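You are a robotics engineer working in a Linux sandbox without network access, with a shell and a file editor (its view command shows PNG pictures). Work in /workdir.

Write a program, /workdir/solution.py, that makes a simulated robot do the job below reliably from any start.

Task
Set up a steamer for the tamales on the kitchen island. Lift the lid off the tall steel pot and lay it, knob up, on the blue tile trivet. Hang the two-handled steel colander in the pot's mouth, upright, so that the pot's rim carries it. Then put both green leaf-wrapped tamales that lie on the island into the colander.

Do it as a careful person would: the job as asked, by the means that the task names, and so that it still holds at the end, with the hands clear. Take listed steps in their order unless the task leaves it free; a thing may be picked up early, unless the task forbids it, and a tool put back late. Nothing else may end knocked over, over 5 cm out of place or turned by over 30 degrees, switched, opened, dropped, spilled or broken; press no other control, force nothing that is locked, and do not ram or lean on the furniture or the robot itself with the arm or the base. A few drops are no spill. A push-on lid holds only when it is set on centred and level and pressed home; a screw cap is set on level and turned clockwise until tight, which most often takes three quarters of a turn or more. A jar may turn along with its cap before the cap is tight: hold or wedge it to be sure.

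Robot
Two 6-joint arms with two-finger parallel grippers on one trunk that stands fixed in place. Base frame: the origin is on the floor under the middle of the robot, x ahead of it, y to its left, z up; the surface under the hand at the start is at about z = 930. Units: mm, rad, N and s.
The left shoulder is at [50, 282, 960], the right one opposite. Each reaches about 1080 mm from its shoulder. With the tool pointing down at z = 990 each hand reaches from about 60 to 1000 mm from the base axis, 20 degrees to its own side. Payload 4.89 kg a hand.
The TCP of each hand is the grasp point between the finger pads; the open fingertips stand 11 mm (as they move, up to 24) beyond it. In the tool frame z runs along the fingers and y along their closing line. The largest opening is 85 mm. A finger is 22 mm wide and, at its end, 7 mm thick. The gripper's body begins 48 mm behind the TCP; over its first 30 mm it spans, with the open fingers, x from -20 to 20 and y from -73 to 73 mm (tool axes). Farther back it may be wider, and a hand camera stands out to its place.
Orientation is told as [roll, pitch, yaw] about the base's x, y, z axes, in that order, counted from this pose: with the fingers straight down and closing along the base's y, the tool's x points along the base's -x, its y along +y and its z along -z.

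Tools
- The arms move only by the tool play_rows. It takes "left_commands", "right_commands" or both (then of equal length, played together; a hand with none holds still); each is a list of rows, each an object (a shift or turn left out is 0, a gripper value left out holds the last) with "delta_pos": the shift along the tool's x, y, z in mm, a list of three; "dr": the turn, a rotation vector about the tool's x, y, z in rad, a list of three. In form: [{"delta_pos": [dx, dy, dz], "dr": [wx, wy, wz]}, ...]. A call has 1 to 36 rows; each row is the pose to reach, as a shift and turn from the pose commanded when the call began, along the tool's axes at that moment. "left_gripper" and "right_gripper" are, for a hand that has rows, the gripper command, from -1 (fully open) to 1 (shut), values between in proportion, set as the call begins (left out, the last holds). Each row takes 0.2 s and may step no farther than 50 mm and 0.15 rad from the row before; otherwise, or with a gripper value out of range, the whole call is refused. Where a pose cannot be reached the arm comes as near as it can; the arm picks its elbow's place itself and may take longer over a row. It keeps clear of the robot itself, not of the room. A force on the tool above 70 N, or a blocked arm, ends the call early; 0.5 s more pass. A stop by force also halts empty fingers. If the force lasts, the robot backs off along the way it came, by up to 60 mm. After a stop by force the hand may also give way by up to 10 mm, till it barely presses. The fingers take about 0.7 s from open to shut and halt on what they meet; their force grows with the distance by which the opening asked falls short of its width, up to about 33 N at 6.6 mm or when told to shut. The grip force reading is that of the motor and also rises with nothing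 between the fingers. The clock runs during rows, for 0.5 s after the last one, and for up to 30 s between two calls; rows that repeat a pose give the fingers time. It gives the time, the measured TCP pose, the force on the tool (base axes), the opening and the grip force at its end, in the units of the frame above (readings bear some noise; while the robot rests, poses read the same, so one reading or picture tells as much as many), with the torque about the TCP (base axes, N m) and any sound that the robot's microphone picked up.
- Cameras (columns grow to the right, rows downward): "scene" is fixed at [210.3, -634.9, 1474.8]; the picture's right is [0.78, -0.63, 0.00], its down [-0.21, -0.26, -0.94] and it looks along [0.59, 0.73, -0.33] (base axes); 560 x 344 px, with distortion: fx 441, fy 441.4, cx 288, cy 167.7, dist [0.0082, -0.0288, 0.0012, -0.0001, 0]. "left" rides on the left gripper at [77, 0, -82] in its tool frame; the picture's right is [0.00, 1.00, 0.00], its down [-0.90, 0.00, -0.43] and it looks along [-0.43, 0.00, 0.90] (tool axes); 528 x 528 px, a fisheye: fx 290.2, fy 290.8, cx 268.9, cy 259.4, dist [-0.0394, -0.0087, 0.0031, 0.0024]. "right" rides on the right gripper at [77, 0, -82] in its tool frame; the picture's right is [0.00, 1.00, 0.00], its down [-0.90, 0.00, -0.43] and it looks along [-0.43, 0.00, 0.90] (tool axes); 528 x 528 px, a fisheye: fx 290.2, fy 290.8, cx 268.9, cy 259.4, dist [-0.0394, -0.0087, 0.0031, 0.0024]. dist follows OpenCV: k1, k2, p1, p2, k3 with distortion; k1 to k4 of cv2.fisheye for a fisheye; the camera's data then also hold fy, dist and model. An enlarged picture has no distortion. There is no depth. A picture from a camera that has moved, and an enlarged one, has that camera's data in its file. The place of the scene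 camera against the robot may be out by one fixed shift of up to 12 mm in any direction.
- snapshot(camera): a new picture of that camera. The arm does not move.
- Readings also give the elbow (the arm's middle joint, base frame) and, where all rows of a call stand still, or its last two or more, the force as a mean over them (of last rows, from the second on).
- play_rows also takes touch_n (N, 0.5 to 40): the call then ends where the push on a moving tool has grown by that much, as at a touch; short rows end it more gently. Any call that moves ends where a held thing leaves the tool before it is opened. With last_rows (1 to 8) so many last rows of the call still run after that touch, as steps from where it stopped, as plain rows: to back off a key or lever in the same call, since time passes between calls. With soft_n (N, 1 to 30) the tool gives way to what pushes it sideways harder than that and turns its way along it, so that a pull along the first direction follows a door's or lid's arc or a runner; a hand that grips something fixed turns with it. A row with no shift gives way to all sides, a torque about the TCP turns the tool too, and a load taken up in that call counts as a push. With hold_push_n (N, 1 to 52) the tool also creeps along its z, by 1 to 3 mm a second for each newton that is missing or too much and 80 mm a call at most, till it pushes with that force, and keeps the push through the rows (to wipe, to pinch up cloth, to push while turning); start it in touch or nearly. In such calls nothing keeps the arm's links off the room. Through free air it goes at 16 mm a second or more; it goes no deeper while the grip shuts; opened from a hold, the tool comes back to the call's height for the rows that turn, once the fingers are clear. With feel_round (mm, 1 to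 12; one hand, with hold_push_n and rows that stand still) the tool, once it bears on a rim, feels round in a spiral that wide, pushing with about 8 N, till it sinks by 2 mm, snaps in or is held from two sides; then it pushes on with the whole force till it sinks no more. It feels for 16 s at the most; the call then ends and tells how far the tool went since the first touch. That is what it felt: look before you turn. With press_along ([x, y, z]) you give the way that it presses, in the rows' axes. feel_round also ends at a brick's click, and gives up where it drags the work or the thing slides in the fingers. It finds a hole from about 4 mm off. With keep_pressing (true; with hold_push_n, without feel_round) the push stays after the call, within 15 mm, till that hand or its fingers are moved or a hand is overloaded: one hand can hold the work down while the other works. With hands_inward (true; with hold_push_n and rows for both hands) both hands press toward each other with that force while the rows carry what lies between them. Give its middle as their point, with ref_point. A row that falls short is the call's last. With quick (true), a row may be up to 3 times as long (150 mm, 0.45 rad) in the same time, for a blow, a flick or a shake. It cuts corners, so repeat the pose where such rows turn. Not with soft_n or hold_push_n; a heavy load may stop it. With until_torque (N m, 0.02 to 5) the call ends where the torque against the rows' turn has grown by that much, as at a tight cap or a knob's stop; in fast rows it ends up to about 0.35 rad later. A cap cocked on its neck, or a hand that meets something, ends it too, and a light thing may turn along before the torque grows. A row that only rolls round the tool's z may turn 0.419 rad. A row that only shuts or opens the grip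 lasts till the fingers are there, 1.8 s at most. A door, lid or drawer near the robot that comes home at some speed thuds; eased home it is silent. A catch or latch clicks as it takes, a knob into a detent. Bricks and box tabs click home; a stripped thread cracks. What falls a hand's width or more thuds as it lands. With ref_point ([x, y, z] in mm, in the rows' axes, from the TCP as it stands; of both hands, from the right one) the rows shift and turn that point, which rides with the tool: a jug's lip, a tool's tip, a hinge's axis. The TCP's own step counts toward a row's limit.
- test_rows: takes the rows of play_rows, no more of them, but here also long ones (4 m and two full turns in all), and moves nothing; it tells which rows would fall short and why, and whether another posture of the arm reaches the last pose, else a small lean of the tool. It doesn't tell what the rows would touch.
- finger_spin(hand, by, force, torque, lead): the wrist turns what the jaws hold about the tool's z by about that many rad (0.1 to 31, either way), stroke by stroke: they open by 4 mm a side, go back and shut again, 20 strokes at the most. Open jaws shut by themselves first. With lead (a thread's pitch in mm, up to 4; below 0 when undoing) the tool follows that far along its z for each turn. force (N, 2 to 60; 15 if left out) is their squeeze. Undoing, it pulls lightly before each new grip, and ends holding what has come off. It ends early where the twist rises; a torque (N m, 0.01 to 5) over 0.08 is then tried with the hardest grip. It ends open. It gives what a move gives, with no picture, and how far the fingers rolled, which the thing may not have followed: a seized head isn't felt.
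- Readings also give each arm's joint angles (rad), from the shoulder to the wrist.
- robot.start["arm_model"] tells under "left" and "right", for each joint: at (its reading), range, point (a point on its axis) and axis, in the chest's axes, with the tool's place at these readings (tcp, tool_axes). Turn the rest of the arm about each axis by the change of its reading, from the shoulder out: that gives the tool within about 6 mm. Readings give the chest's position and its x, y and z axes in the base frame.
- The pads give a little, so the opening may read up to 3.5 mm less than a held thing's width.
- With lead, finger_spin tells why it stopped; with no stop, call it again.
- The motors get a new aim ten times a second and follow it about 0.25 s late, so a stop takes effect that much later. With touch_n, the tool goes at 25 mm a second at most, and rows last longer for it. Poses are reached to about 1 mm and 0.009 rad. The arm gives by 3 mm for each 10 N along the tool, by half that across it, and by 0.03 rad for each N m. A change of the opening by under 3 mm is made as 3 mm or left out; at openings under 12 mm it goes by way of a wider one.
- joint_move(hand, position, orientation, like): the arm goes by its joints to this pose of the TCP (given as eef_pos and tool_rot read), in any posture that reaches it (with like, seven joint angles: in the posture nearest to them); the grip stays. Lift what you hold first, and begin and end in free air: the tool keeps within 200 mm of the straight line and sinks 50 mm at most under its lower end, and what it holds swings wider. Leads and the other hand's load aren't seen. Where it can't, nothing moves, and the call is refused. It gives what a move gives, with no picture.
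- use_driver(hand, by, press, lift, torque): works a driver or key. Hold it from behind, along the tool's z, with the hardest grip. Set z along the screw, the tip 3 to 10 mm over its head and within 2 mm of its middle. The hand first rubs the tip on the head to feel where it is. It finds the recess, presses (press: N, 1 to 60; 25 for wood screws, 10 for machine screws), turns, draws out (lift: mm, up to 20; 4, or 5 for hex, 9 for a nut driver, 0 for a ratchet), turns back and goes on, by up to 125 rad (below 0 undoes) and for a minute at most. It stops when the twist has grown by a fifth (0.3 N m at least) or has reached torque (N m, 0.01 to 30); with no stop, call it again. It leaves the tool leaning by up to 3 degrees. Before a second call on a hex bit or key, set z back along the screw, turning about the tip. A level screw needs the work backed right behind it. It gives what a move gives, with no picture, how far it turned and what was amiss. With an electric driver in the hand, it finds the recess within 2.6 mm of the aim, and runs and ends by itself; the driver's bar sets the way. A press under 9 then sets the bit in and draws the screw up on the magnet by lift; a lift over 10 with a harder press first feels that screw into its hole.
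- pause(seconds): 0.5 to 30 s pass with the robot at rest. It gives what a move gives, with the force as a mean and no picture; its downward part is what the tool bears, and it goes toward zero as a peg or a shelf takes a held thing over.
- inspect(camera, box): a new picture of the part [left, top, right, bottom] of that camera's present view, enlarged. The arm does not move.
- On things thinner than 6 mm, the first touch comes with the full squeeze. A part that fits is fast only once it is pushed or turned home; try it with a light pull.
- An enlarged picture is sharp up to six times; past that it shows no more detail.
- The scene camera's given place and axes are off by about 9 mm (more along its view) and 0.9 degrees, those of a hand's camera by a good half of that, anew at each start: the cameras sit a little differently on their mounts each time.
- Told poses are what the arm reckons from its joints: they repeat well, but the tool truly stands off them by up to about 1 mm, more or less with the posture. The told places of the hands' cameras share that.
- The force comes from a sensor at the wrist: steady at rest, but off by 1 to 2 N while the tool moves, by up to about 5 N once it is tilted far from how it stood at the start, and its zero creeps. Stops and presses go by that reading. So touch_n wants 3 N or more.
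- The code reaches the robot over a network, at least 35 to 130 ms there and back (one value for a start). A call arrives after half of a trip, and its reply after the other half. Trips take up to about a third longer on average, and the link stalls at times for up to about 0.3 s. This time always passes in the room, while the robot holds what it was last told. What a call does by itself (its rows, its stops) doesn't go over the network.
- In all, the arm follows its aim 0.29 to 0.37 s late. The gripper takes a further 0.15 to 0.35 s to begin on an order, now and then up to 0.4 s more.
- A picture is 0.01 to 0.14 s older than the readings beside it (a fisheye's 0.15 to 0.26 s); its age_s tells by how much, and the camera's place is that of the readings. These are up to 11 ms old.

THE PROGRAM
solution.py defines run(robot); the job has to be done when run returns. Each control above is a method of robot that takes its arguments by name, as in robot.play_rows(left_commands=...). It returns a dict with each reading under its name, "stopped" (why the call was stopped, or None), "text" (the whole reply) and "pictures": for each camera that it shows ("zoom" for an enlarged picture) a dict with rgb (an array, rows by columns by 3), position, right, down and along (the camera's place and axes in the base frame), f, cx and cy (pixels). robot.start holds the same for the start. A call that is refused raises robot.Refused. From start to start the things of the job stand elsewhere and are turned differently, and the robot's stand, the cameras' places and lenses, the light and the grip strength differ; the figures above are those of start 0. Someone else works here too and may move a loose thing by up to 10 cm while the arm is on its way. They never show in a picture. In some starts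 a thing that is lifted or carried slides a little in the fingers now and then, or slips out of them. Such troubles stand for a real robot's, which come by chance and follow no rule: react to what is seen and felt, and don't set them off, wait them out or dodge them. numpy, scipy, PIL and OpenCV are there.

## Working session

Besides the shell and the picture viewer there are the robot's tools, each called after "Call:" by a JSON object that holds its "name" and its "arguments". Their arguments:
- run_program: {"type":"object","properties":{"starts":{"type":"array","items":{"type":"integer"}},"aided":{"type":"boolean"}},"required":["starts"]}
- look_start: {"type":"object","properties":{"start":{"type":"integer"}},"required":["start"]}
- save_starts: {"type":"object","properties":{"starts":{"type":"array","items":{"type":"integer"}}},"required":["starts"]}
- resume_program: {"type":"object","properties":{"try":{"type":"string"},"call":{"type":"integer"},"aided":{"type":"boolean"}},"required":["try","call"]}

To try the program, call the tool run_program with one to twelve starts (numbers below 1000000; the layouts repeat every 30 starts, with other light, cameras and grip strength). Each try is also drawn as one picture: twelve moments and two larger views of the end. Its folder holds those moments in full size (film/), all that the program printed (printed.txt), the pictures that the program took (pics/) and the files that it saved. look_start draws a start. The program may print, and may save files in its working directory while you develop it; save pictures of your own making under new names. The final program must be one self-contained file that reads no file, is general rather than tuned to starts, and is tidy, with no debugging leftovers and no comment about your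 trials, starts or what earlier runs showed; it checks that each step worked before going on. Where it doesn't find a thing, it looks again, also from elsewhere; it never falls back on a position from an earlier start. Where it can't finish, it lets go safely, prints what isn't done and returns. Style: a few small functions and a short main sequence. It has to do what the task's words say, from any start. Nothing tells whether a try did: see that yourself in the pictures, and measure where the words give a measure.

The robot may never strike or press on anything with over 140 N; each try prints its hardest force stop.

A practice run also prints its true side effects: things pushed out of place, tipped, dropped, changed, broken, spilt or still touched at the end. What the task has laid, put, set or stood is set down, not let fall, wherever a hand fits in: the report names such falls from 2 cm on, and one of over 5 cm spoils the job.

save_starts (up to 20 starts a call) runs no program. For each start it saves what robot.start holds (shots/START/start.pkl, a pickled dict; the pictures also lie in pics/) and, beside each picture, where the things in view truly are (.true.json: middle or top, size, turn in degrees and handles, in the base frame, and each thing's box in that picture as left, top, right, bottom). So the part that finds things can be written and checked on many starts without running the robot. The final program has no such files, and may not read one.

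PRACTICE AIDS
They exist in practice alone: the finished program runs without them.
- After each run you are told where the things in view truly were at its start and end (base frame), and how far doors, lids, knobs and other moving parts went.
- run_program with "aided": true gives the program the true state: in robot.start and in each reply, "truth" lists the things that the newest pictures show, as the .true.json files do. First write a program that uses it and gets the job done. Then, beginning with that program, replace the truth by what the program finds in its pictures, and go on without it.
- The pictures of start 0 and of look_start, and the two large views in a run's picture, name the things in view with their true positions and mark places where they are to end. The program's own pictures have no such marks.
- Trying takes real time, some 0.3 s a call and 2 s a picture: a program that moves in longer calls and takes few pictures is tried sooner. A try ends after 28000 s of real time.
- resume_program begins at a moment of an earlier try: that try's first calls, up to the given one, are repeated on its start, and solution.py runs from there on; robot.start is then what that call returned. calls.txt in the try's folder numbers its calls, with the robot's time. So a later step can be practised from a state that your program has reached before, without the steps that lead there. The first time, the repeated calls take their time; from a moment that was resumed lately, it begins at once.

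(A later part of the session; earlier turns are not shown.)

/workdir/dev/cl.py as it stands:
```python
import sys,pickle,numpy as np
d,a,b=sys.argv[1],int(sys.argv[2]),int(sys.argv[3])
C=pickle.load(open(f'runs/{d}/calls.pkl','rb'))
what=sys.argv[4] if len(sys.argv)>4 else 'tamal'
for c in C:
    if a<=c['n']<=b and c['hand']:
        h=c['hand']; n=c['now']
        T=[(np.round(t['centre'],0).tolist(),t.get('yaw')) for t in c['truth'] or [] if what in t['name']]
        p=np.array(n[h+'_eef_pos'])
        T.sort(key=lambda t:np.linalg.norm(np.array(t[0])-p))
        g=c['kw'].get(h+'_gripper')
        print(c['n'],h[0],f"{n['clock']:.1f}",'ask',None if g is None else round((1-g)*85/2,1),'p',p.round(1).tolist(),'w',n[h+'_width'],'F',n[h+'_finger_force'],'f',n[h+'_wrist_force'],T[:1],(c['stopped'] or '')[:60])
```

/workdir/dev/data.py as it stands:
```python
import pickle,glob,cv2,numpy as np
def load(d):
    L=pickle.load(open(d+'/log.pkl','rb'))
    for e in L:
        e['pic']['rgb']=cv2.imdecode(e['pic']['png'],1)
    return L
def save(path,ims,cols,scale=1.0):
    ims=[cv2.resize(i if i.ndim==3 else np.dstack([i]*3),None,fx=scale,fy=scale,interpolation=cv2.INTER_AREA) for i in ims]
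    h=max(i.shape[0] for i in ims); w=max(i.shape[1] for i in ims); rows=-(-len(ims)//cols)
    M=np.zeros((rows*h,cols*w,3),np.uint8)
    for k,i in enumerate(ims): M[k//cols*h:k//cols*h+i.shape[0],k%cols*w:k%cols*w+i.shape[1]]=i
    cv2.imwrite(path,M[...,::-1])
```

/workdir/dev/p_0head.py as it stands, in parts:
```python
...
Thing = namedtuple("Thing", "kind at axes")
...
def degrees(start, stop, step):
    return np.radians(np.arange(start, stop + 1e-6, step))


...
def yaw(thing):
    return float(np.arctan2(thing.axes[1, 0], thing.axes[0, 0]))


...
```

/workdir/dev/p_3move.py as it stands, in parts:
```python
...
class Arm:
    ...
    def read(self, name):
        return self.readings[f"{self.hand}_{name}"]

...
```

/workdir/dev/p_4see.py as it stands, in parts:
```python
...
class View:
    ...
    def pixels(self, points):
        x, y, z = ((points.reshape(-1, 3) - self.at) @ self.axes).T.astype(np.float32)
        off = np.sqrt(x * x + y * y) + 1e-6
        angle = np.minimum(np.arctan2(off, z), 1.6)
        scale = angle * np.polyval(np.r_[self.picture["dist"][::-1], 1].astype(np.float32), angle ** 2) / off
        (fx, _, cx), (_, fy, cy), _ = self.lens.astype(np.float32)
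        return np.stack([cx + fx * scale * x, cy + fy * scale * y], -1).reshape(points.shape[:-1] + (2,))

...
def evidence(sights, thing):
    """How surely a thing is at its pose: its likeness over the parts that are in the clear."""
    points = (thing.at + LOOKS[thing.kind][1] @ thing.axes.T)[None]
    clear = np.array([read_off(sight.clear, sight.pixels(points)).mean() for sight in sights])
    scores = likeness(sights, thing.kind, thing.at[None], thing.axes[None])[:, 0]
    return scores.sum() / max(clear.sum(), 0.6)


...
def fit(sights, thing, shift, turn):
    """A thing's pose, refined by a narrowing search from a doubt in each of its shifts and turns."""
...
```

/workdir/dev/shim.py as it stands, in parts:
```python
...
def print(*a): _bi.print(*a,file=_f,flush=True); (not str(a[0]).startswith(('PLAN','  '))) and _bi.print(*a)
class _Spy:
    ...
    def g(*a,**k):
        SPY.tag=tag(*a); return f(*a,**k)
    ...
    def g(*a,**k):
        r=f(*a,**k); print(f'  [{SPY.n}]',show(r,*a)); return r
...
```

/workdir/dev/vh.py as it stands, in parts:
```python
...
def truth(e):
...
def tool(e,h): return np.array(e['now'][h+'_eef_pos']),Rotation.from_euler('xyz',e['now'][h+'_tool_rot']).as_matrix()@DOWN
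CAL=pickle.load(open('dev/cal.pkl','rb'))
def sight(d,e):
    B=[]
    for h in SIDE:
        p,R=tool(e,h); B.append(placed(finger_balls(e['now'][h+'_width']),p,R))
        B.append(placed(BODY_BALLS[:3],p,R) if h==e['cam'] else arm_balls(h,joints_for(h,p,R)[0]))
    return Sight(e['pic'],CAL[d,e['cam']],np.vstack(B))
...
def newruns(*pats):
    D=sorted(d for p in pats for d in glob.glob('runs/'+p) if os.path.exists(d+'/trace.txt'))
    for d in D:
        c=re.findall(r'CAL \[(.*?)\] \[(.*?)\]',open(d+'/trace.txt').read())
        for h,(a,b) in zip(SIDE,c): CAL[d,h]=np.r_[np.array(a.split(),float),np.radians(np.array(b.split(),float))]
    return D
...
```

View /workdir/pics/w1.png

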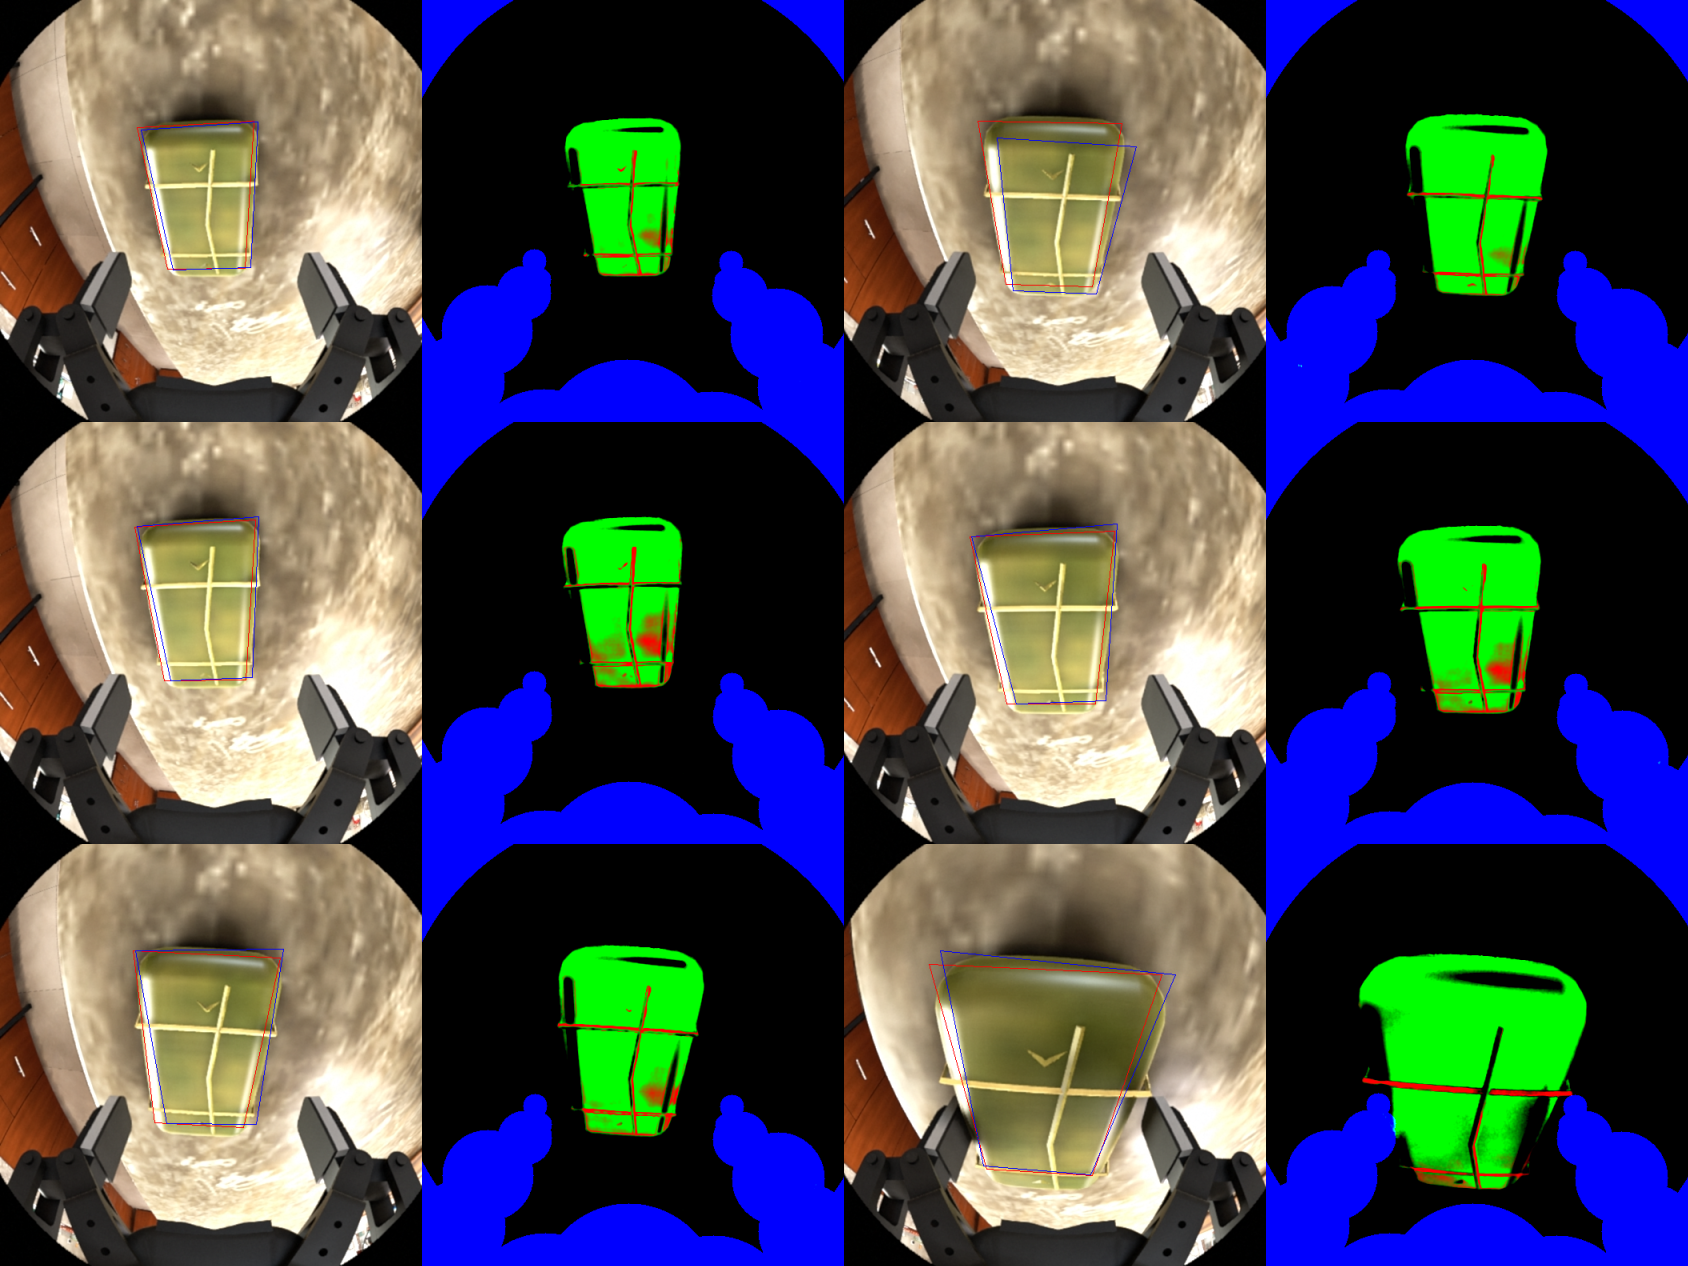

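```bash
cd /workdir; cat > dev/w2.py <<'E'
exec(open('dev/vh.py').read())
D=newruns('0*_start*')
out=[]
for d in D:
    if (d,'right') not in CAL or not os.path.exists(d+'/log.pkl'): continue
    L=pickle.load(open(d+'/log.pkl','rb'))
    n=0
    for e in L:
        if e['tag'] in('close tamal','at tamal') and e['truth'] and n<14:
            e['pic']['rgb']=cv2.imdecode(e['pic']['png'],1)
            s=sight(d,e); W=truth(e); T=[v for v in W.values() if v.kind=='tamal' and v.at[2]<948]
            p,R=tool(e,e['cam'])
            if not T: continue
            t=min(T,key=lambda v:np.linalg.norm(v.at-p))
            if np.linalg.norm(t.at-p)>110: continue
            del e['pic']['rgb']
            out.append((d,e,t)); n+=1
pickle.dump([(d,e,tuple(t),CAL[d,e['cam']]) for d,e,t in out],open('dev/close.pkl','wb'))
print(len(out),Counter(d[5:] for d,_,_ in out))
E
python3 dev/w2.py
```

```text
250 Counter({'019_start44': 14, '051_start34': 14, '051_start61': 14, '051_start39': 12, '051_start33': 9, '051_start37': 9, '013_start45': 8, '019_start31': 8, '019_start33': 8, '019_start34': 8, '019_start39': 8, '008_start7': 7, '012_start8': 6, '013_start0': 6, '013_start7': 6, '019_start40': 6, '051_start35': 6, '051_start43': 6, '051_start63': 6, '013_start12': 5, '019_start41': 5, '008_start1': 4, '008_start5': 4, '008_start8': 4, '013_start2': 4, '013_start5': 4, '019_start36': 4, '019_start43': 4, '019_start46': 4, '019_start47': 4, '008_start0': 3, '008_start4': 3, '008_start9': 3, '009_start10': 3, '009_start15': 3, '009_start16': 3, '009_start18': 3, '008_start2': 2, '008_start3': 2, '008_start6': 2, '009_start11': 2, '009_start12': 2, '009_start13': 2, '009_start14': 2, '009_start17': 2, '011_start42': 2, '012_start45': 2, '019_start38': 2})
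```

```bash
cd /workdir; cat > dev/w3.py <<'E'
exec(open('dev/vh.py').read())
X=pickle.load(open('dev/close.pkl','rb'))
def hull(g):
    m=cv2.morphologyEx((g>0.5).astype(np.uint8),cv2.MORPH_OPEN,np.ones((3,3)))
    m=cv2.morphologyEx(m,cv2.MORPH_CLOSE,np.ones((9,9)))
    out=g.copy()
    for c in cv2.findContours(m,cv2.RETR_EXTERNAL,cv2.CHAIN_APPROX_SIMPLE)[0]:
        h=cv2.convexHull(c)
        if cv2.contourArea(c)>0.8*cv2.contourArea(h): cv2.fillConvexPoly(out,h,1.0)
    return out
def close(g,k):
    return cv2.morphologyEx(g,cv2.MORPH_CLOSE,cv2.getStructuringElement(cv2.MORPH_ELLIPSE,(k,k)))
V={'now':lambda g:g,'hull':hull,'close15':lambda g:close(g,15),'close31':lambda g:close(g,31)}
E={k:[] for k in V}
for d,e,t,cal in X:
    CAL[d,e['cam']]=cal; t=Thing(*t)
    e['pic']['rgb']=cv2.imdecode(e['pic']['png'],1)
    s=sight(d,e); g=s.maps['green']
    for k,f in V.items():
        s.maps['green']=f(g)
        r=fit([s],t,[4,4,0],[0,0,0.05])
        E[k].append(np.r_[((r.at-t.at)@t.axes)[:2],np.degrees((yaw(r)-yaw(t)+np.pi)%(2*np.pi)-np.pi),evidence([s],r),np.linalg.norm(tool(e,e['cam'])[0]-t.at)])
pickle.dump(E,open('/tmp/E.pkl','wb'))
for k,v in E.items():
    v=np.array(v)
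    for nm,m in (('far',v[:,4]>25),('at',v[:,4]<=25)):
        print(k,nm,m.sum(),'rms',np.sqrt((v[m,:3]**2).mean(0)),'p95',np.percentile(abs(v[m,:3]),95,axis=0),'max',abs(v[m,:3]).max(0),'ev',v[m,3].min().round(2))
E
time python3 dev/w3.py
```

```text
now far 172 rms [2.98 1.98 0.97] p95 [4.96 4.03 2.08] max [14.49 10.23  4.3 ] ev 0.05
now at 78 rms [2.13 1.3  1.16] p95 [4.49 2.64 2.32] max [6.67 3.77 4.2 ] ev 0.53
hull far 172 rms [2.12 1.65 0.74] p95 [3.78 3.48 1.77] max [14.63  8.75  2.71] ev 0.01
hull at 78 rms [1.92 1.31 0.84] p95 [3.4  2.51 1.39] max [6.67 3.63 3.73] ev 0.64
close15 far 172 rms [2.24 1.68 0.84] p95 [3.6  3.71 2.1 ] max [14.71  9.42  3.65] ev 0.01
close15 at 78 rms [1.55 1.21 0.81] p95 [2.6  2.51 1.59] max [5.01 3.74 3.24] ev 0.57
close31 far 172 rms [2.13 1.6  0.75] p95 [3.33 3.33 1.58] max [14.73  9.78  4.18] ev 0.01
close31 at 78 rms [1.69 1.15 0.67] p95 [2.81 2.27 1.35] max [6.16 3.8  2.66] ev 0.63
real	1m50.187s
user	1m49.507s
sys	0m0.409s
```

```bash
cd /workdir; cat > dev/w4.py <<'E'
exec(open('dev/vh.py').read())
X=pickle.load(open('dev/close.pkl','rb')); E=pickle.load(open('/tmp/E.pkl','rb'))
v=np.array(E['close31']); sc=abs(v[:,1])+0.5*abs(v[:,0])+abs(v[:,2])
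ims=[];seen=Counter()
for i in np.argsort(-sc)[:30]:
    d,e,t,cal=X[i]; print(d[5:],e['n'],e['tag'],v[i].round(1),np.array(E['now'][i]).round(1)[:3],np.array(E['hull'][i]).round(1)[:3])
    seen[d]+=1
    if seen[d]>1 or len(ims)>=12: continue
    CAL[d,e['cam']]=cal; t=Thing(*t); e['pic']['rgb']=cv2.imdecode(e['pic']['png'],1); s=sight(d,e)
    im=s.picture['rgb'].copy()
    q=s.pixels(t.at+np.array([(-64,-35,0),(64,-35,0),(64,35,0),(-64,35,0)])@t.axes.T); cv2.polylines(im,[q.astype(np.int32)],True,(255,0,0),1)
    cv2.putText(im,d[5:]+' '+str(e['n']),(5,20),0,0.6,(255,255,0),2)
    ims+= [im,(255*np.dstack([s.maps['yellow'],s.maps['green'],1-s.clear])).astype(np.uint8)]
save('pics/w4.png',ims,4,0.7)
E
python3 dev/w4.py
```

```text
009_start16 46 close tamal [-0.8 -9.8  4.2  0.8 94.5] [ -2.  -10.2   4.3] [-0.2 -8.7  2.5]
009_start15 50 close tamal [-14.7  -0.7   0.7   0.4 109.8] [-14.5  -0.9   0.3] [-14.6  -0.8   0.5]
008_start7 48 close tamal [-3.5 -3.5  2.3  0.  85.4] [ 4.  -4.4 -2.1] [-5.  -3.2  2.7]
051_start34 160 close tamal [-1.7  4.1  2.6  0.7 76.8] [-1.2  4.7  2.5] [-1.9  2.9  0.6]
051_start34 146 close tamal [-1.2  4.   2.5  0.7 74.1] [-1.1  3.9  1.8] [-0.4  3.   1. ]
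008_start7 102 close tamal [-6.2 -2.4 -1.   0.7 75.8] [ 4.6  0.2 -1.3] [-6.3 -3.1 -1.4]
051_start34 121 at tamal [-1.7  3.7  1.6  0.7 49.6] [10.4  7.5 -1.6] [-1.9  4.3  1.8]
013_start7 134 at tamal [-1.3 -2.8 -2.7  0.7 12.3] [ 3.2 -3.5 -4.2] [-1.5 -3.6 -0.3]
051_start34 135 at tamal [-1.6  3.5  1.7  0.7 49.6] [10.6  7.2 -1.8] [-1.9  3.9  1.7]
051_start34 149 at tamal [-1.6  3.4  1.8  0.7 49.4] [-2.1  4.6  3.2] [-2.   3.6  1.5]
051_start34 163 at tamal [-1.5  3.5  1.7  0.7 50.2] [10.5  7.3 -1.5] [-1.8  4.4  2.1]
019_start34 98 close tamal [ 1.6  3.3  1.8  0.7 77.8] [0.8 3.7 1.6] [-1.4  4.   2.4]
019_start34 102 at tamal [-1.3  3.8  1.4  0.6  8.4] [-2.6  2.7 -0.2] [-1.7  1.5 -0.9]
051_start34 107 at tamal [-1.7  3.4  1.5  0.7 49.4] [10.3  7.2 -1.6] [-1.7  4.3  2.2]
008_start7 131 close tamal [-6.7 -1.9 -0.3  0.7 78.9] [ 4.9  0.7 -1.3] [ 5.6 -2.3  1. ]
051_start34 132 close tamal [-1.1  3.2  1.5  0.7 72.5] [-0.7  3.6  1.7] [1.4 3.5 1.9]
008_start7 74 close tamal [ 5.8 -0.8 -1.3  0.7 75. ] [ 5.6 -0.6 -1.3] [ 6.2 -0.1 -1.2]
008_start7 116 close tamal [-7.  -1.3  0.2  0.7 74.5] [ 4.3  1.  -1. ] [ 5.1  0.8 -1.1]
051_start34 118 close tamal [-1.2  3.   1.4  0.7 73.7] [-0.9  3.6  1.9] [1.5 2.9 0.8]
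051_start34 174 close tamal [ 2.3  2.8  1.   0.7 74.2] [-0.3  3.5  1.7] [2.1 3.5 1.9]
051_start34 104 close tamal [-1.3  2.9  1.   0.7 75.7] [0.8 3.7 1.3] [-1.6  3.   0.5]
008_start7 88 close tamal [ 4.6 -1.1 -1.   0.7 76.3] [ 4.8 -0.8 -0.9] [ 5.2  0.  -0.7]
008_start6 46 close tamal [-1.3 -3.2 -0.4  0.8 77.7] [-1.5 -4.2 -1. ] [-1.3 -3.3 -0.7]
013_start45 175 at tamal [ 6.2 -0.4  0.7  0.8  9.6] [ 1.8 -0.4  0.3] [3.6 0.  0.1]
013_start45 73 at tamal [-1.2  2.2  1.2  0.8  9.2] [-0.4  2.5  1.5] [-1.3  2.6  1.9]
019_start41 115 at tamal [ 0.6 -2.8 -1.   0.9  9.9] [-0.3 -2.8 -0.2] [ 1.4 -3.   3.7]
009_start11 76 close tamal [ 2.1  1.7 -1.2  0.8 76.7] [ 5.1  1.8 -1.3] [ 5.   1.3 -1.2]
051_start37 98 at tamal [ 5.  -1.3  0.   0.8  4.8] [ 5.  -0.8 -0.2] [ 5.2 -1.   0.2]
008_start4 66 close tamal [ 1.1  3.2  0.1  0.8 77.6] [-0.6  3.3 -0. ] [1.2 3.2 0. ]
013_start2 82 close tamal [ 2.9 -2.   0.4  0.8 77.7] [ 3.5 -2.4  0.2] [ 1.1 -2.1  0.2]
```

View /workdir/pics/w4.png

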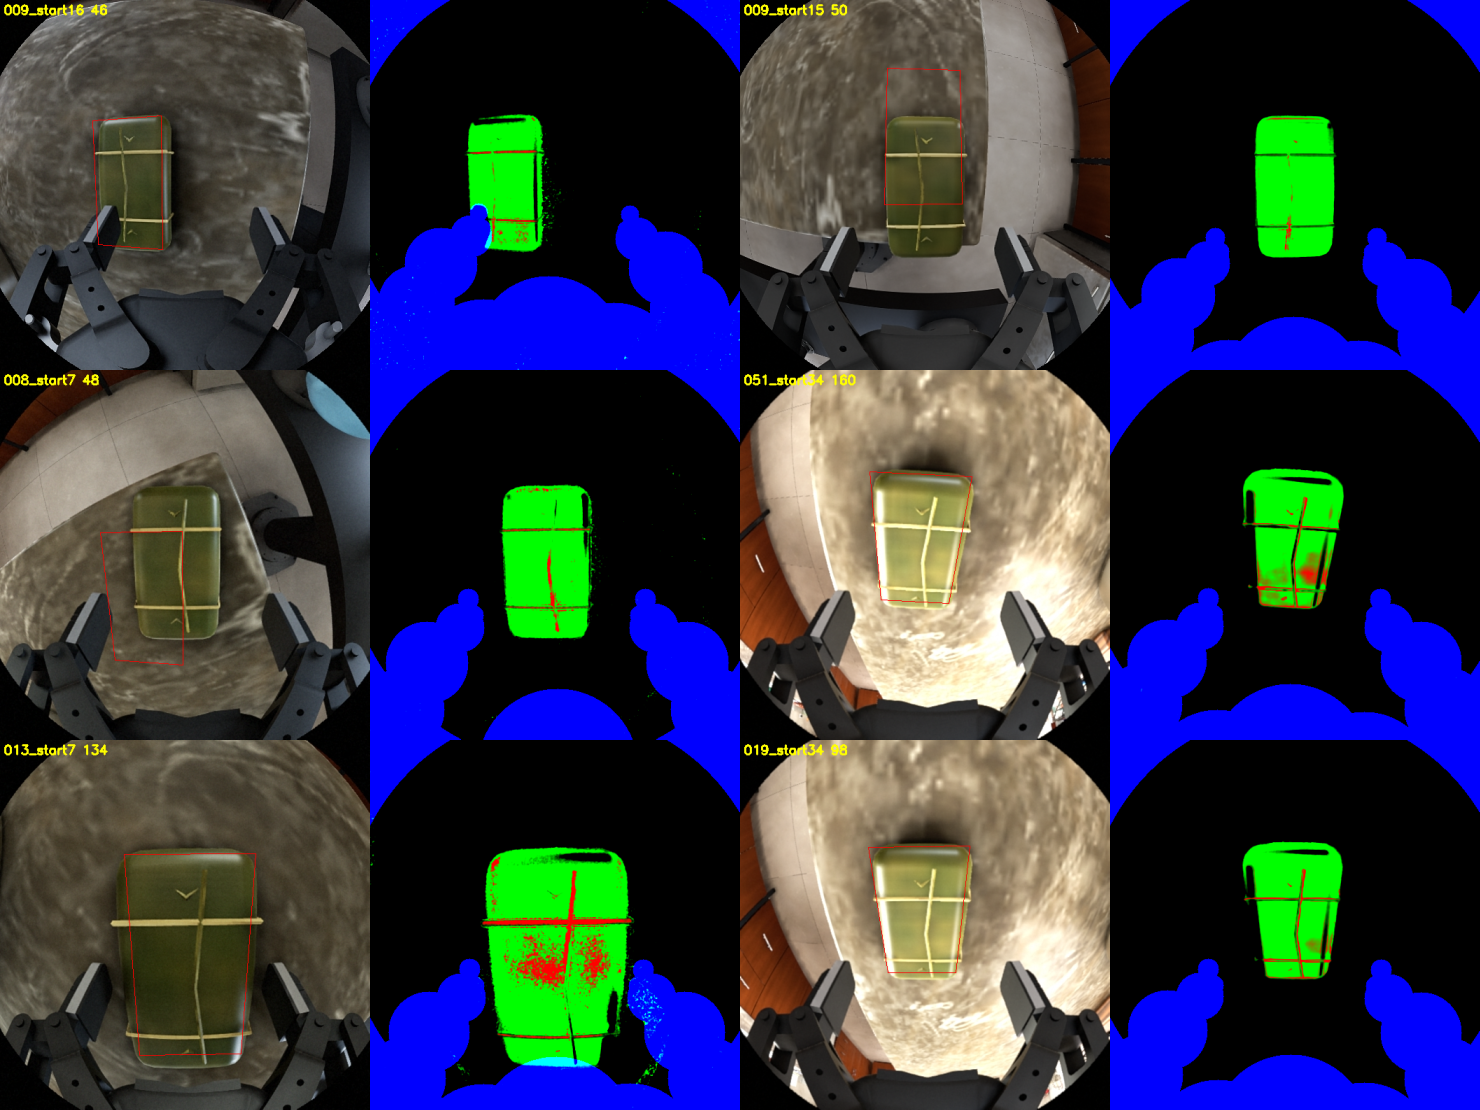

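```bash
cd /workdir; for s in 37 39; do echo "=== $s"; cut -c1-200 runs/051_start$s/trace.txt | grep -v SURVEY; done; grep SURVEY runs/051_start37/trace.txt | cut -c1-400
```

```text
=== 37
  [6] CAL [ 2.8  0.5 -9.3] [ 0.08 -0.14 -0.05]
  [12] CAL [-3.1  0.5 -5.6] [ 0.34 -0.12 -0.01]
  [16] PLAN lid left 9.0 [913. 399. 994.]
  [20] CLOSE lid[798, 100, 1144] t0 e[-1, 0, 0]
  [23] CLOSE lid[799, 100, 1144] t0 e[0, 0, 0]
  [26] CLOSE lid[799, 100, 1144] t0 e[0, 0, 0]
  [34] LOAD lid[916, 403, 1037] t1 e[0, 1, 3] -> trivet[916, 402, 938] t0 e[-2, 0, 0]
    [36] stop stopped in row 12 (left hand): the force on the tool changed by as much as was asked; the 
  [45] PLAN colander left 6.9 [ 694.   83. 1130.]
  [48] CLOSE colander[499, 153, 1060] t1 e[-1, -1, 5]
  [51] CLOSE colander[499, 153, 1060] t1 e[-1, 0, 5]
  [54] CLOSE colander[499, 152, 1060] t1 e[-1, -1, 5]
  [62] LOAD colander[803, 103, 1227] t8 e[-3, 0, 4] -> pot[801, 103, 1102] t0 e[2, 3, 0]
    [64] stop stopped in row 19 (left hand): the force on the tool changed by as much as was asked; the 
  [70] LOAD colander[801, 104, 1261] t0 e[3, 2, 23] -> pot[800, 102, 1102] t0 e[-1, 0, 0]
    [72] stop stopped in row 13 (left hand): the force on the tool changed by as much as was asked; the 
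  [78] LOAD colander[800, 101, 1260] t0 e[26, 12, 61] -> pot[798, 103, 1102] t0 e[-1, 2, 0]
    [80] stop stopped in row 4 (left hand): the force on the tool changed by as much as was asked; the c
    [81] stop stopped in row 1 (left hand): the held thing left the tool; the commanded pose is now the 
The left arm did not get there: stopped in row 1 (left hand): the held thing left the tool; the commanded pose is now the measured one.
  [89] PLAN tamal right -7.9 [ 799.  101. 1084.]
  [89] PLAN tamal right -1.9 [545.  36. 948.]
  [92] CLOSE tamal[998, 19, 944] t0 e[3, 1, 0]
  [95] CLOSE tamal[998, 18, 944] t0 e[3, 0, 0]
  [98] CLOSE tamal[999, 21, 944] t0 e[4, 3, 0]
  [109] LOAD tamal[540, 39, 994] t0 e[2, -3, 20]
    [111] stop stopped in row 8 (right hand): the force on the tool changed by as much as was asked; the 
  [119] PLAN tamal left 11.1 [ 792.  103. 1087.]
  [122] CLOSE tamal[436, -179, 944] t0 e[-1, 1, 0]
  [125] CLOSE tamal[436, -179, 944] t0 e[-1, 1, 0]
  [128] CLOSE tamal[436, -180, 944] t0 e[-1, 0, 0]
  [138] LOAD tamal[793, 102, 1192] t0 e[-1, 0, 1] -> colander[792, 100, 1154] t7 e[-2, 1, 4]
    [140] stop stopped in row 23 (left hand): the force on the tool changed by as much as was asked; the 
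  [145] INSIDE True
  [150] PLAN tamal left 10.7 [ 791.  102. 1114.]
  [153] CLOSE tamal[540, 42, 944] t0 e[-1, 1, 0]
  [156] CLOSE tamal[540, 41, 944] t0 e[-1, 0, 0]
  [159] CLOSE tamal[537, 42, 944] t0 e[-4, 1, 0]
  [169] LOAD tamal[792, 102, 1193] t1 e[-1, 2, 5] -> colander[792, 101, 1155] t6 e[-2, 2, 5]
    [171] stop stopped in row 18 (left hand): the force on the tool changed by as much as was asked; the 
  [176] INSIDE True
  cpu 44
=== 39
  [6] CAL [-0.4  2.3 -1.3] [0.25 0.69 0.12]
  [12] CAL [ 1.7 -2.4  7.8] [ 0.06  0.   -0.01]
  [16] PLAN lid left 7.8 [761. 437. 994.]
  [19] CLOSE lid[939, 71, 1144] t0 e[-1, -2, 0]
  [22] CLOSE lid[939, 72, 1144] t0 e[-1, -1, 0]
  [25] CLOSE lid[939, 71, 1144] t0 e[-1, -2, 0]
  [33] LOAD lid[764, 433, 1036] t0 e[1, 0, 8] -> trivet[765, 433, 938] t0 e[-4, -5, 0]
    [35] stop stopped in row 10 (left hand): the force on the tool changed by as much as was asked; the 
  [43] PLAN colander left 4.8 [ 832.   71. 1130.]
  [46] CLOSE colander[534, 91, 1055] t1 e[-3, -3, 0]
  [49] CLOSE colander[534, 91, 1055] t1 e[-3, -3, 0]
  [52] CLOSE colander[534, 91, 1055] t1 e[-2, -3, 0]
  [60] LOAD colander[914, 68, 1258] t7 e[0, -3, 2] -> pot[938, 69, 1102] t0 e[-2, -4, 0]
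    [62] stop stopped in row 21 (left hand): the force on the tool changed by as much as was asked; the 
  [70] PLAN tamal left 1.8 [ 939.   71. 1082.]
  [74] CLOSE tamal[690, -200, 944] t0 e[-2, -1, 0]
  [77] CLOSE tamal[690, -200, 944] t0 e[-2, -1, 0]
  [80] CLOSE tamal[691, -201, 944] t0 e[-1, -2, 0]
  [90] LOAD tamal[890, 69, 1175] t1 e[0, -1, -8] -> colander[939, 70, 1149] t0 e[0, -3, -1]
  [97] INSIDE True
  [103] PLAN tamal left -1.3 [ 938.   72. 1110.]
The left arm did not get there: it fell short.
  [109] INSIDE False
  [114] PLAN tamal left -4.1 [ 935.   70. 1110.]
  [114] PLAN tamal right 10.3 [600.   0. 948.]
  [118] CLOSE tamal[867, -192, 944] t0 e[-3, 5, 0]
  [121] CLOSE tamal[867, -192, 944] t0 e[-3, 5, 0]
  [124] CLOSE tamal[866, -191, 944] t0 e[-4, 6, 0]
  [134] LOAD tamal[599, 0, 994] t0 e[-5, 3, 1]
    [136] stop stopped in row 12 (right hand): the force on the tool changed by as much as was asked; the
  [145] PLAN tamal left 6.0 [ 936.   69. 1108.]
  [148] CLOSE tamal[603, -4, 945] t0 e[-2, 0, 1]
  [151] CLOSE tamal[602, -4, 945] t0 e[-3, 0, 1]
  [154] CLOSE tamal[603, -5, 945] t0 e[-2, -1, 1]
    [160] stop stopped in row 6 (left hand): the held thing left the tool; the commanded pose is now the 
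The left arm did not get there: stopped in row 6 (left hand): the held thing left the tool; the commanded pose is now the measured one.
  [165] INSIDE False
  [170] PLAN tamal left 4.7 [ 936.   72. 1109.]
  [173] CLOSE tamal[545, 8, 944] t0 e[-3, 0, 0]
  [176] CLOSE tamal[544, 8, 944] t0 e[-4, 0, 0]
  [179] CLOSE tamal[547, 6, 944] t0 e[-1, -2, 0]
  [189] LOAD tamal[911, 95, 1172] t3 e[-1, -2, -10] -> colander[939, 72, 1150] t1 e[-1, -2, 0]
  [196] INSIDE True
  cpu 58
  [16] SURVEY True in=0 colander[501, 153, 1055] t0 e[0, 0, 0] 0.59 | lid[803, 104, 1144] t0 e[4, 4, 0] 0.37 | pot[803, 104, 1102] t0 e[4, 4, 0] 0.29 | trivet[916, 402, 938] t0 e[-2, 0, 0] 0.52 | block[501, 420, 950] t0  0.36 | tamal[433, -184, 944] t0 e[-4, -4, 0] 0.60 | tamal[1005, 25, 944] t0 e[10, 7, 0] 0.32
  [45] SURVEY True in=0 colander[500, 155, 1060] t1 e[0, 1, 5] 0.63 | lid[914, 403, 991] t1 e[-1, 2, 5] 0.42 | pot[800, 102, 1102] t0 e[1, 2, 0] 0.70 | trivet[916, 402, 938] t0 e[-2, 0, 0] 0.00 | block[501, 420, 950] t0  0.34 | tamal[433, -184, 944] t0 e[-4, -4, 0] 0.57 | tamal[1005, 25, 944] t0 e[10, 7, 0] 0.31
  [89] SURVEY True in=0 lid[913, 402, 995] t5 e[-5, 1, 9] 0.35 | pot[801, 103, 1102] t0 e[7, 3, 0] 0.18 | trivet[916, 402, 938] t0 e[-2, 0, 0] 0.00 | block[501, 420, 950] t0  0.65 | colander[801, 103, 1150] t0 e[15, 10, 0] 0.30 | tamal[433, -184, 944] t0 e[-4, -4, 0] 0.59 | tamal[1005, 25, 944] t0 e[10, 7, 0] 0.32
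  [119] SURVEY True in=0 lid[913, 402, 992] t0 e[-3, 1, 6] 0.38 | pot[789, 97, 1102] t0 e[-5, -2, 0] 0.16 | trivet[916, 402, 938] t0 e[-2, 0, 0] 0.00 | block[501, 420, 950] t0  0.64 | colander[794, 102, 1154] t7 e[-1, 3, 4] 0.47 | tamal[433, -184, 944] t0 e[-4, -4, 0] 0.58 | tamal[540, 45, 944] t0 e[-1, 4, 0] 0.65
  [150] SURVEY True in=1 lid[911, 400, 997] t1 e[-5, -1, 11] 0.37 | pot[788, 96, 1102] t0 e[-6, -3, 0] 0.11 | trivet[916, 402, 938] t0 e[-2, 0, 0] 0.00 | block[501, 420, 950] t0  0.64 | colander[792, 101, 1155] t6 e[-2, 2, 5] 0.46 | tamal[540, 45, 944] t0 e[-1, 4, 0] 0.63
  [181] SURVEY True in=2 lid[913, 400, 995] t1 e[-3, -1, 9] 0.38 | pot[789, 97, 1102] t0 e[-5, -2, 0] 0.21 | trivet[916, 402, 938] t0 e[-2, 0, 0] 0.00 | block[501, 420, 950] t0  0.66 | colander[794, 101, 1154] t8 e[-1, 2, 4] 0.48
```

View /workdir/runs/051_start37/film.png

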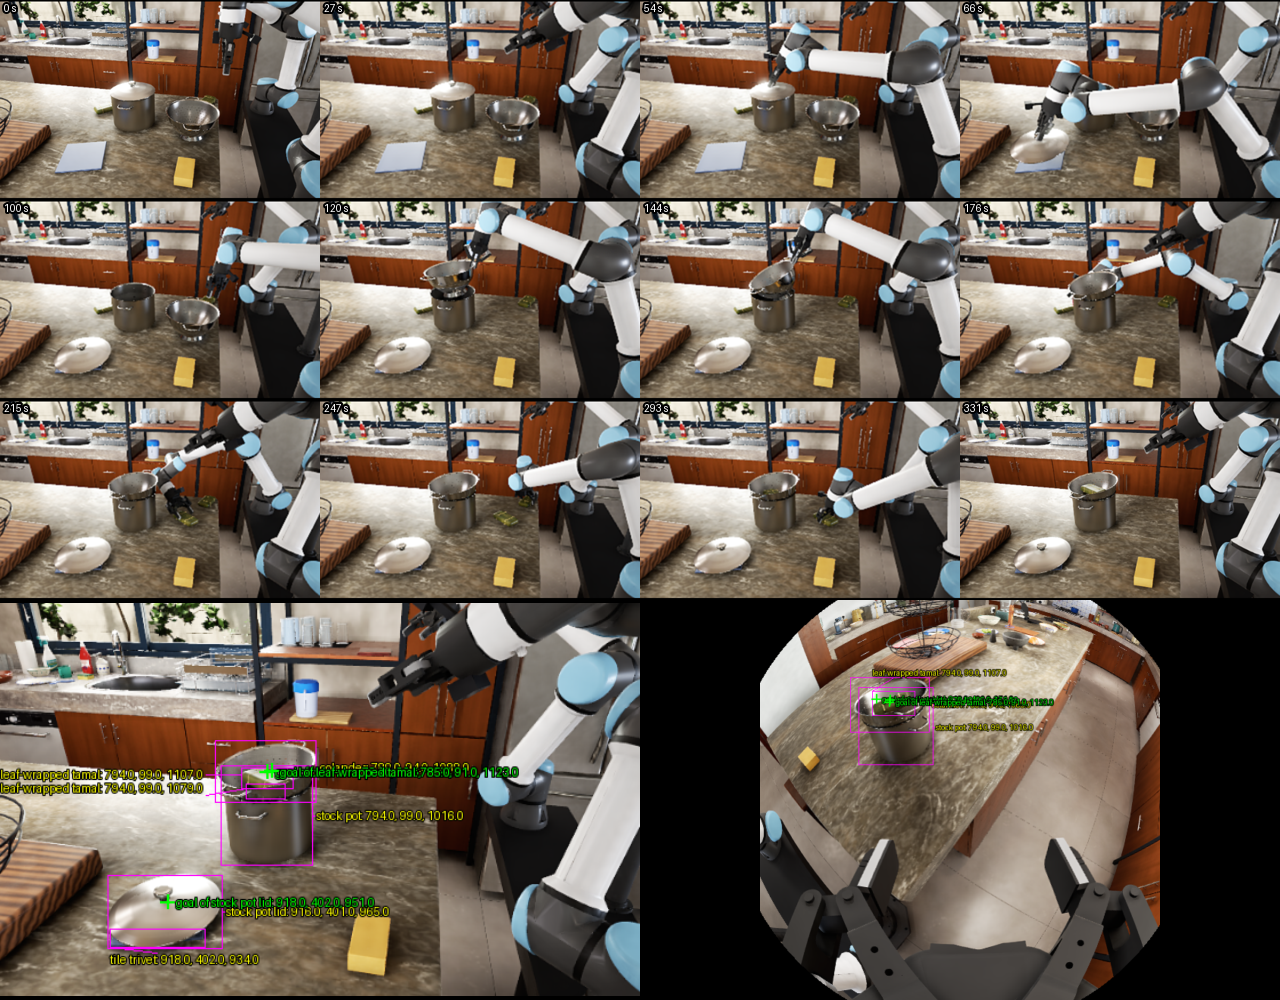

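```bash
cd /workdir; python3 dev/cl.py 051_start37 52 86 colander; cat > dev/w5.py <<'E'
exec(open('dev/vh.py').read())
d=sys.argv[1]; newruns(d); L=load('runs/'+d); N=list(map(int,sys.argv[2:]))
ims=[]
for e in L:
    if e['n'] in N:
        im=e['pic']['rgb'].copy(); cv2.putText(im,f"{e['n']} {e['cam']} {e['tag']}",(5,20),0,0.6,(255,255,0),2); ims.append(im)
save('pics/w5.png',ims,3,0.9)
E
python3 dev/w5.py 051_start37 60 68 76 62 70 78
```

```text
52 l 107.2 ask None p [425.1, 75.7, 1039.1] w 44.4 F 0.0 f [0.5, 0.5, -0.5] [([501.0, 153.0, 992.0], 95.0)] 
55 l 111.2 ask 0.0 p [424.9, 75.2, 1038.8] w 5.7 F 28.3 f [0.0, -0.8, -0.7] [([500.0, 155.0, 993.0], 96.0)] 
56 l 112.1 ask None p [424.9, 75.2, 1038.8] w 5.7 F 28.2 f [-0.1, -0.8, -0.5] [([500.0, 155.0, 993.0], 96.0)] 
57 l 113.6 ask None p [414.1, 74.9, 1068.8] w 6.3 F 29.2 f [0.6, -0.3, -3.8] [([489.0, 152.0, 998.0], 96.0)] 
58 l 118.8 ask None p [693.4, 82.3, 1241.9] w 6.0 F 29.5 f [-0.8, -1.1, -3.1] [([796.0, 102.0, 1162.0], 61.0)] 
63 l 123.9 ask None p [696.1, 60.7, 1258.0] w 6.0 F 29.0 f [-0.1, 0.1, -4.7] [([803.0, 103.0, 1193.0], 72.0)] 
64 l 128.3 ask None p [695.2, 60.4, 1176.3] w 6.0 F 29.2 f [0.2, -1.1, -3.7] [([797.0, 101.0, 1094.0], 72.0)] stopped in row 19 (left hand): the force on the tool changed
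65 l 130.9 ask None p [696.6, 61.2, 1257.7] w 6.3 F 30.2 f [1.4, -0.1, -4.1] [([798.0, 102.0, 1175.0], 72.0)] 
66 l 132.3 ask None p [696.6, 61.2, 1257.7] w 6.3 F 29.3 f [1.2, -0.2, -4.1] [([798.0, 102.0, 1175.0], 72.0)] 
71 l 136.5 ask None p [695.1, 58.9, 1257.0] w 6.3 F 29.9 f [0.1, -0.3, -3.5] [([796.0, 101.0, 1174.0], 72.0)] 
72 l 139.7 ask None p [696.6, 59.7, 1206.8] w 3.9 F 26.9 f [1.4, -0.3, -1.9] [([781.0, 93.0, 1092.0], 74.0)] stopped in row 13 (left hand): the force on the tool changed
73 l 141.6 ask None p [696.4, 60.9, 1258.0] w 3.6 F 25.8 f [1.5, 0.5, -1.9] [([774.0, 90.0, 1136.0], 75.0)] 
74 l 143.1 ask None p [695.6, 59.7, 1258.2] w 3.6 F 26.4 f [2.1, 1.1, 0.0] [([774.0, 90.0, 1137.0], 75.0)] 
79 l 147.7 ask None p [694.2, 60.3, 1257.4] w 3.6 F 26.3 f [3.3, -0.6, 0.1] [([774.0, 90.0, 1137.0], 74.0)] 
80 l 149.1 ask None p [694.0, 60.3, 1249.0] w 3.9 F 26.6 f [3.1, 0.2, -2.2] [([778.0, 92.0, 1132.0], 74.0)] stopped in row 4 (left hand): the force on the tool changed 
81 l 150.4 ask None p [693.2, 60.5, 1257.6] w 0.0 F 22.0 f [0.3, -0.2, -0.3] [([786.0, 93.0, 1088.0], 76.0)] stopped in row 1 (left hand): the held thing left the tool; 
82 l 152.3 ask 34.0 p [693.0, 60.4, 1257.8] w 33.9 F 0.1 f [0.2, -0.1, -0.1] [([786.0, 93.0, 1088.0], 76.0)] 
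83 l 153.2 ask None p [693.0, 60.4, 1257.8] w 33.9 F 0.0 f [0.1, -0.1, 0.1] [([786.0, 93.0, 1088.0], 76.0)] 
84 l 155.1 ask None p [670.9, 51.3, 1313.0] w 33.9 F 0.1 f [-0.1, -0.8, -0.4] [([786.0, 93.0, 1088.0], 76.0)] 
85 l 162.1 ask 85.0 p [480.4, 399.9, 1399.9] w 84.9 F 0.0 f [-0.8, -1.3, 0.7] [([786.0, 93.0, 1088.0], 76.0)] 
```

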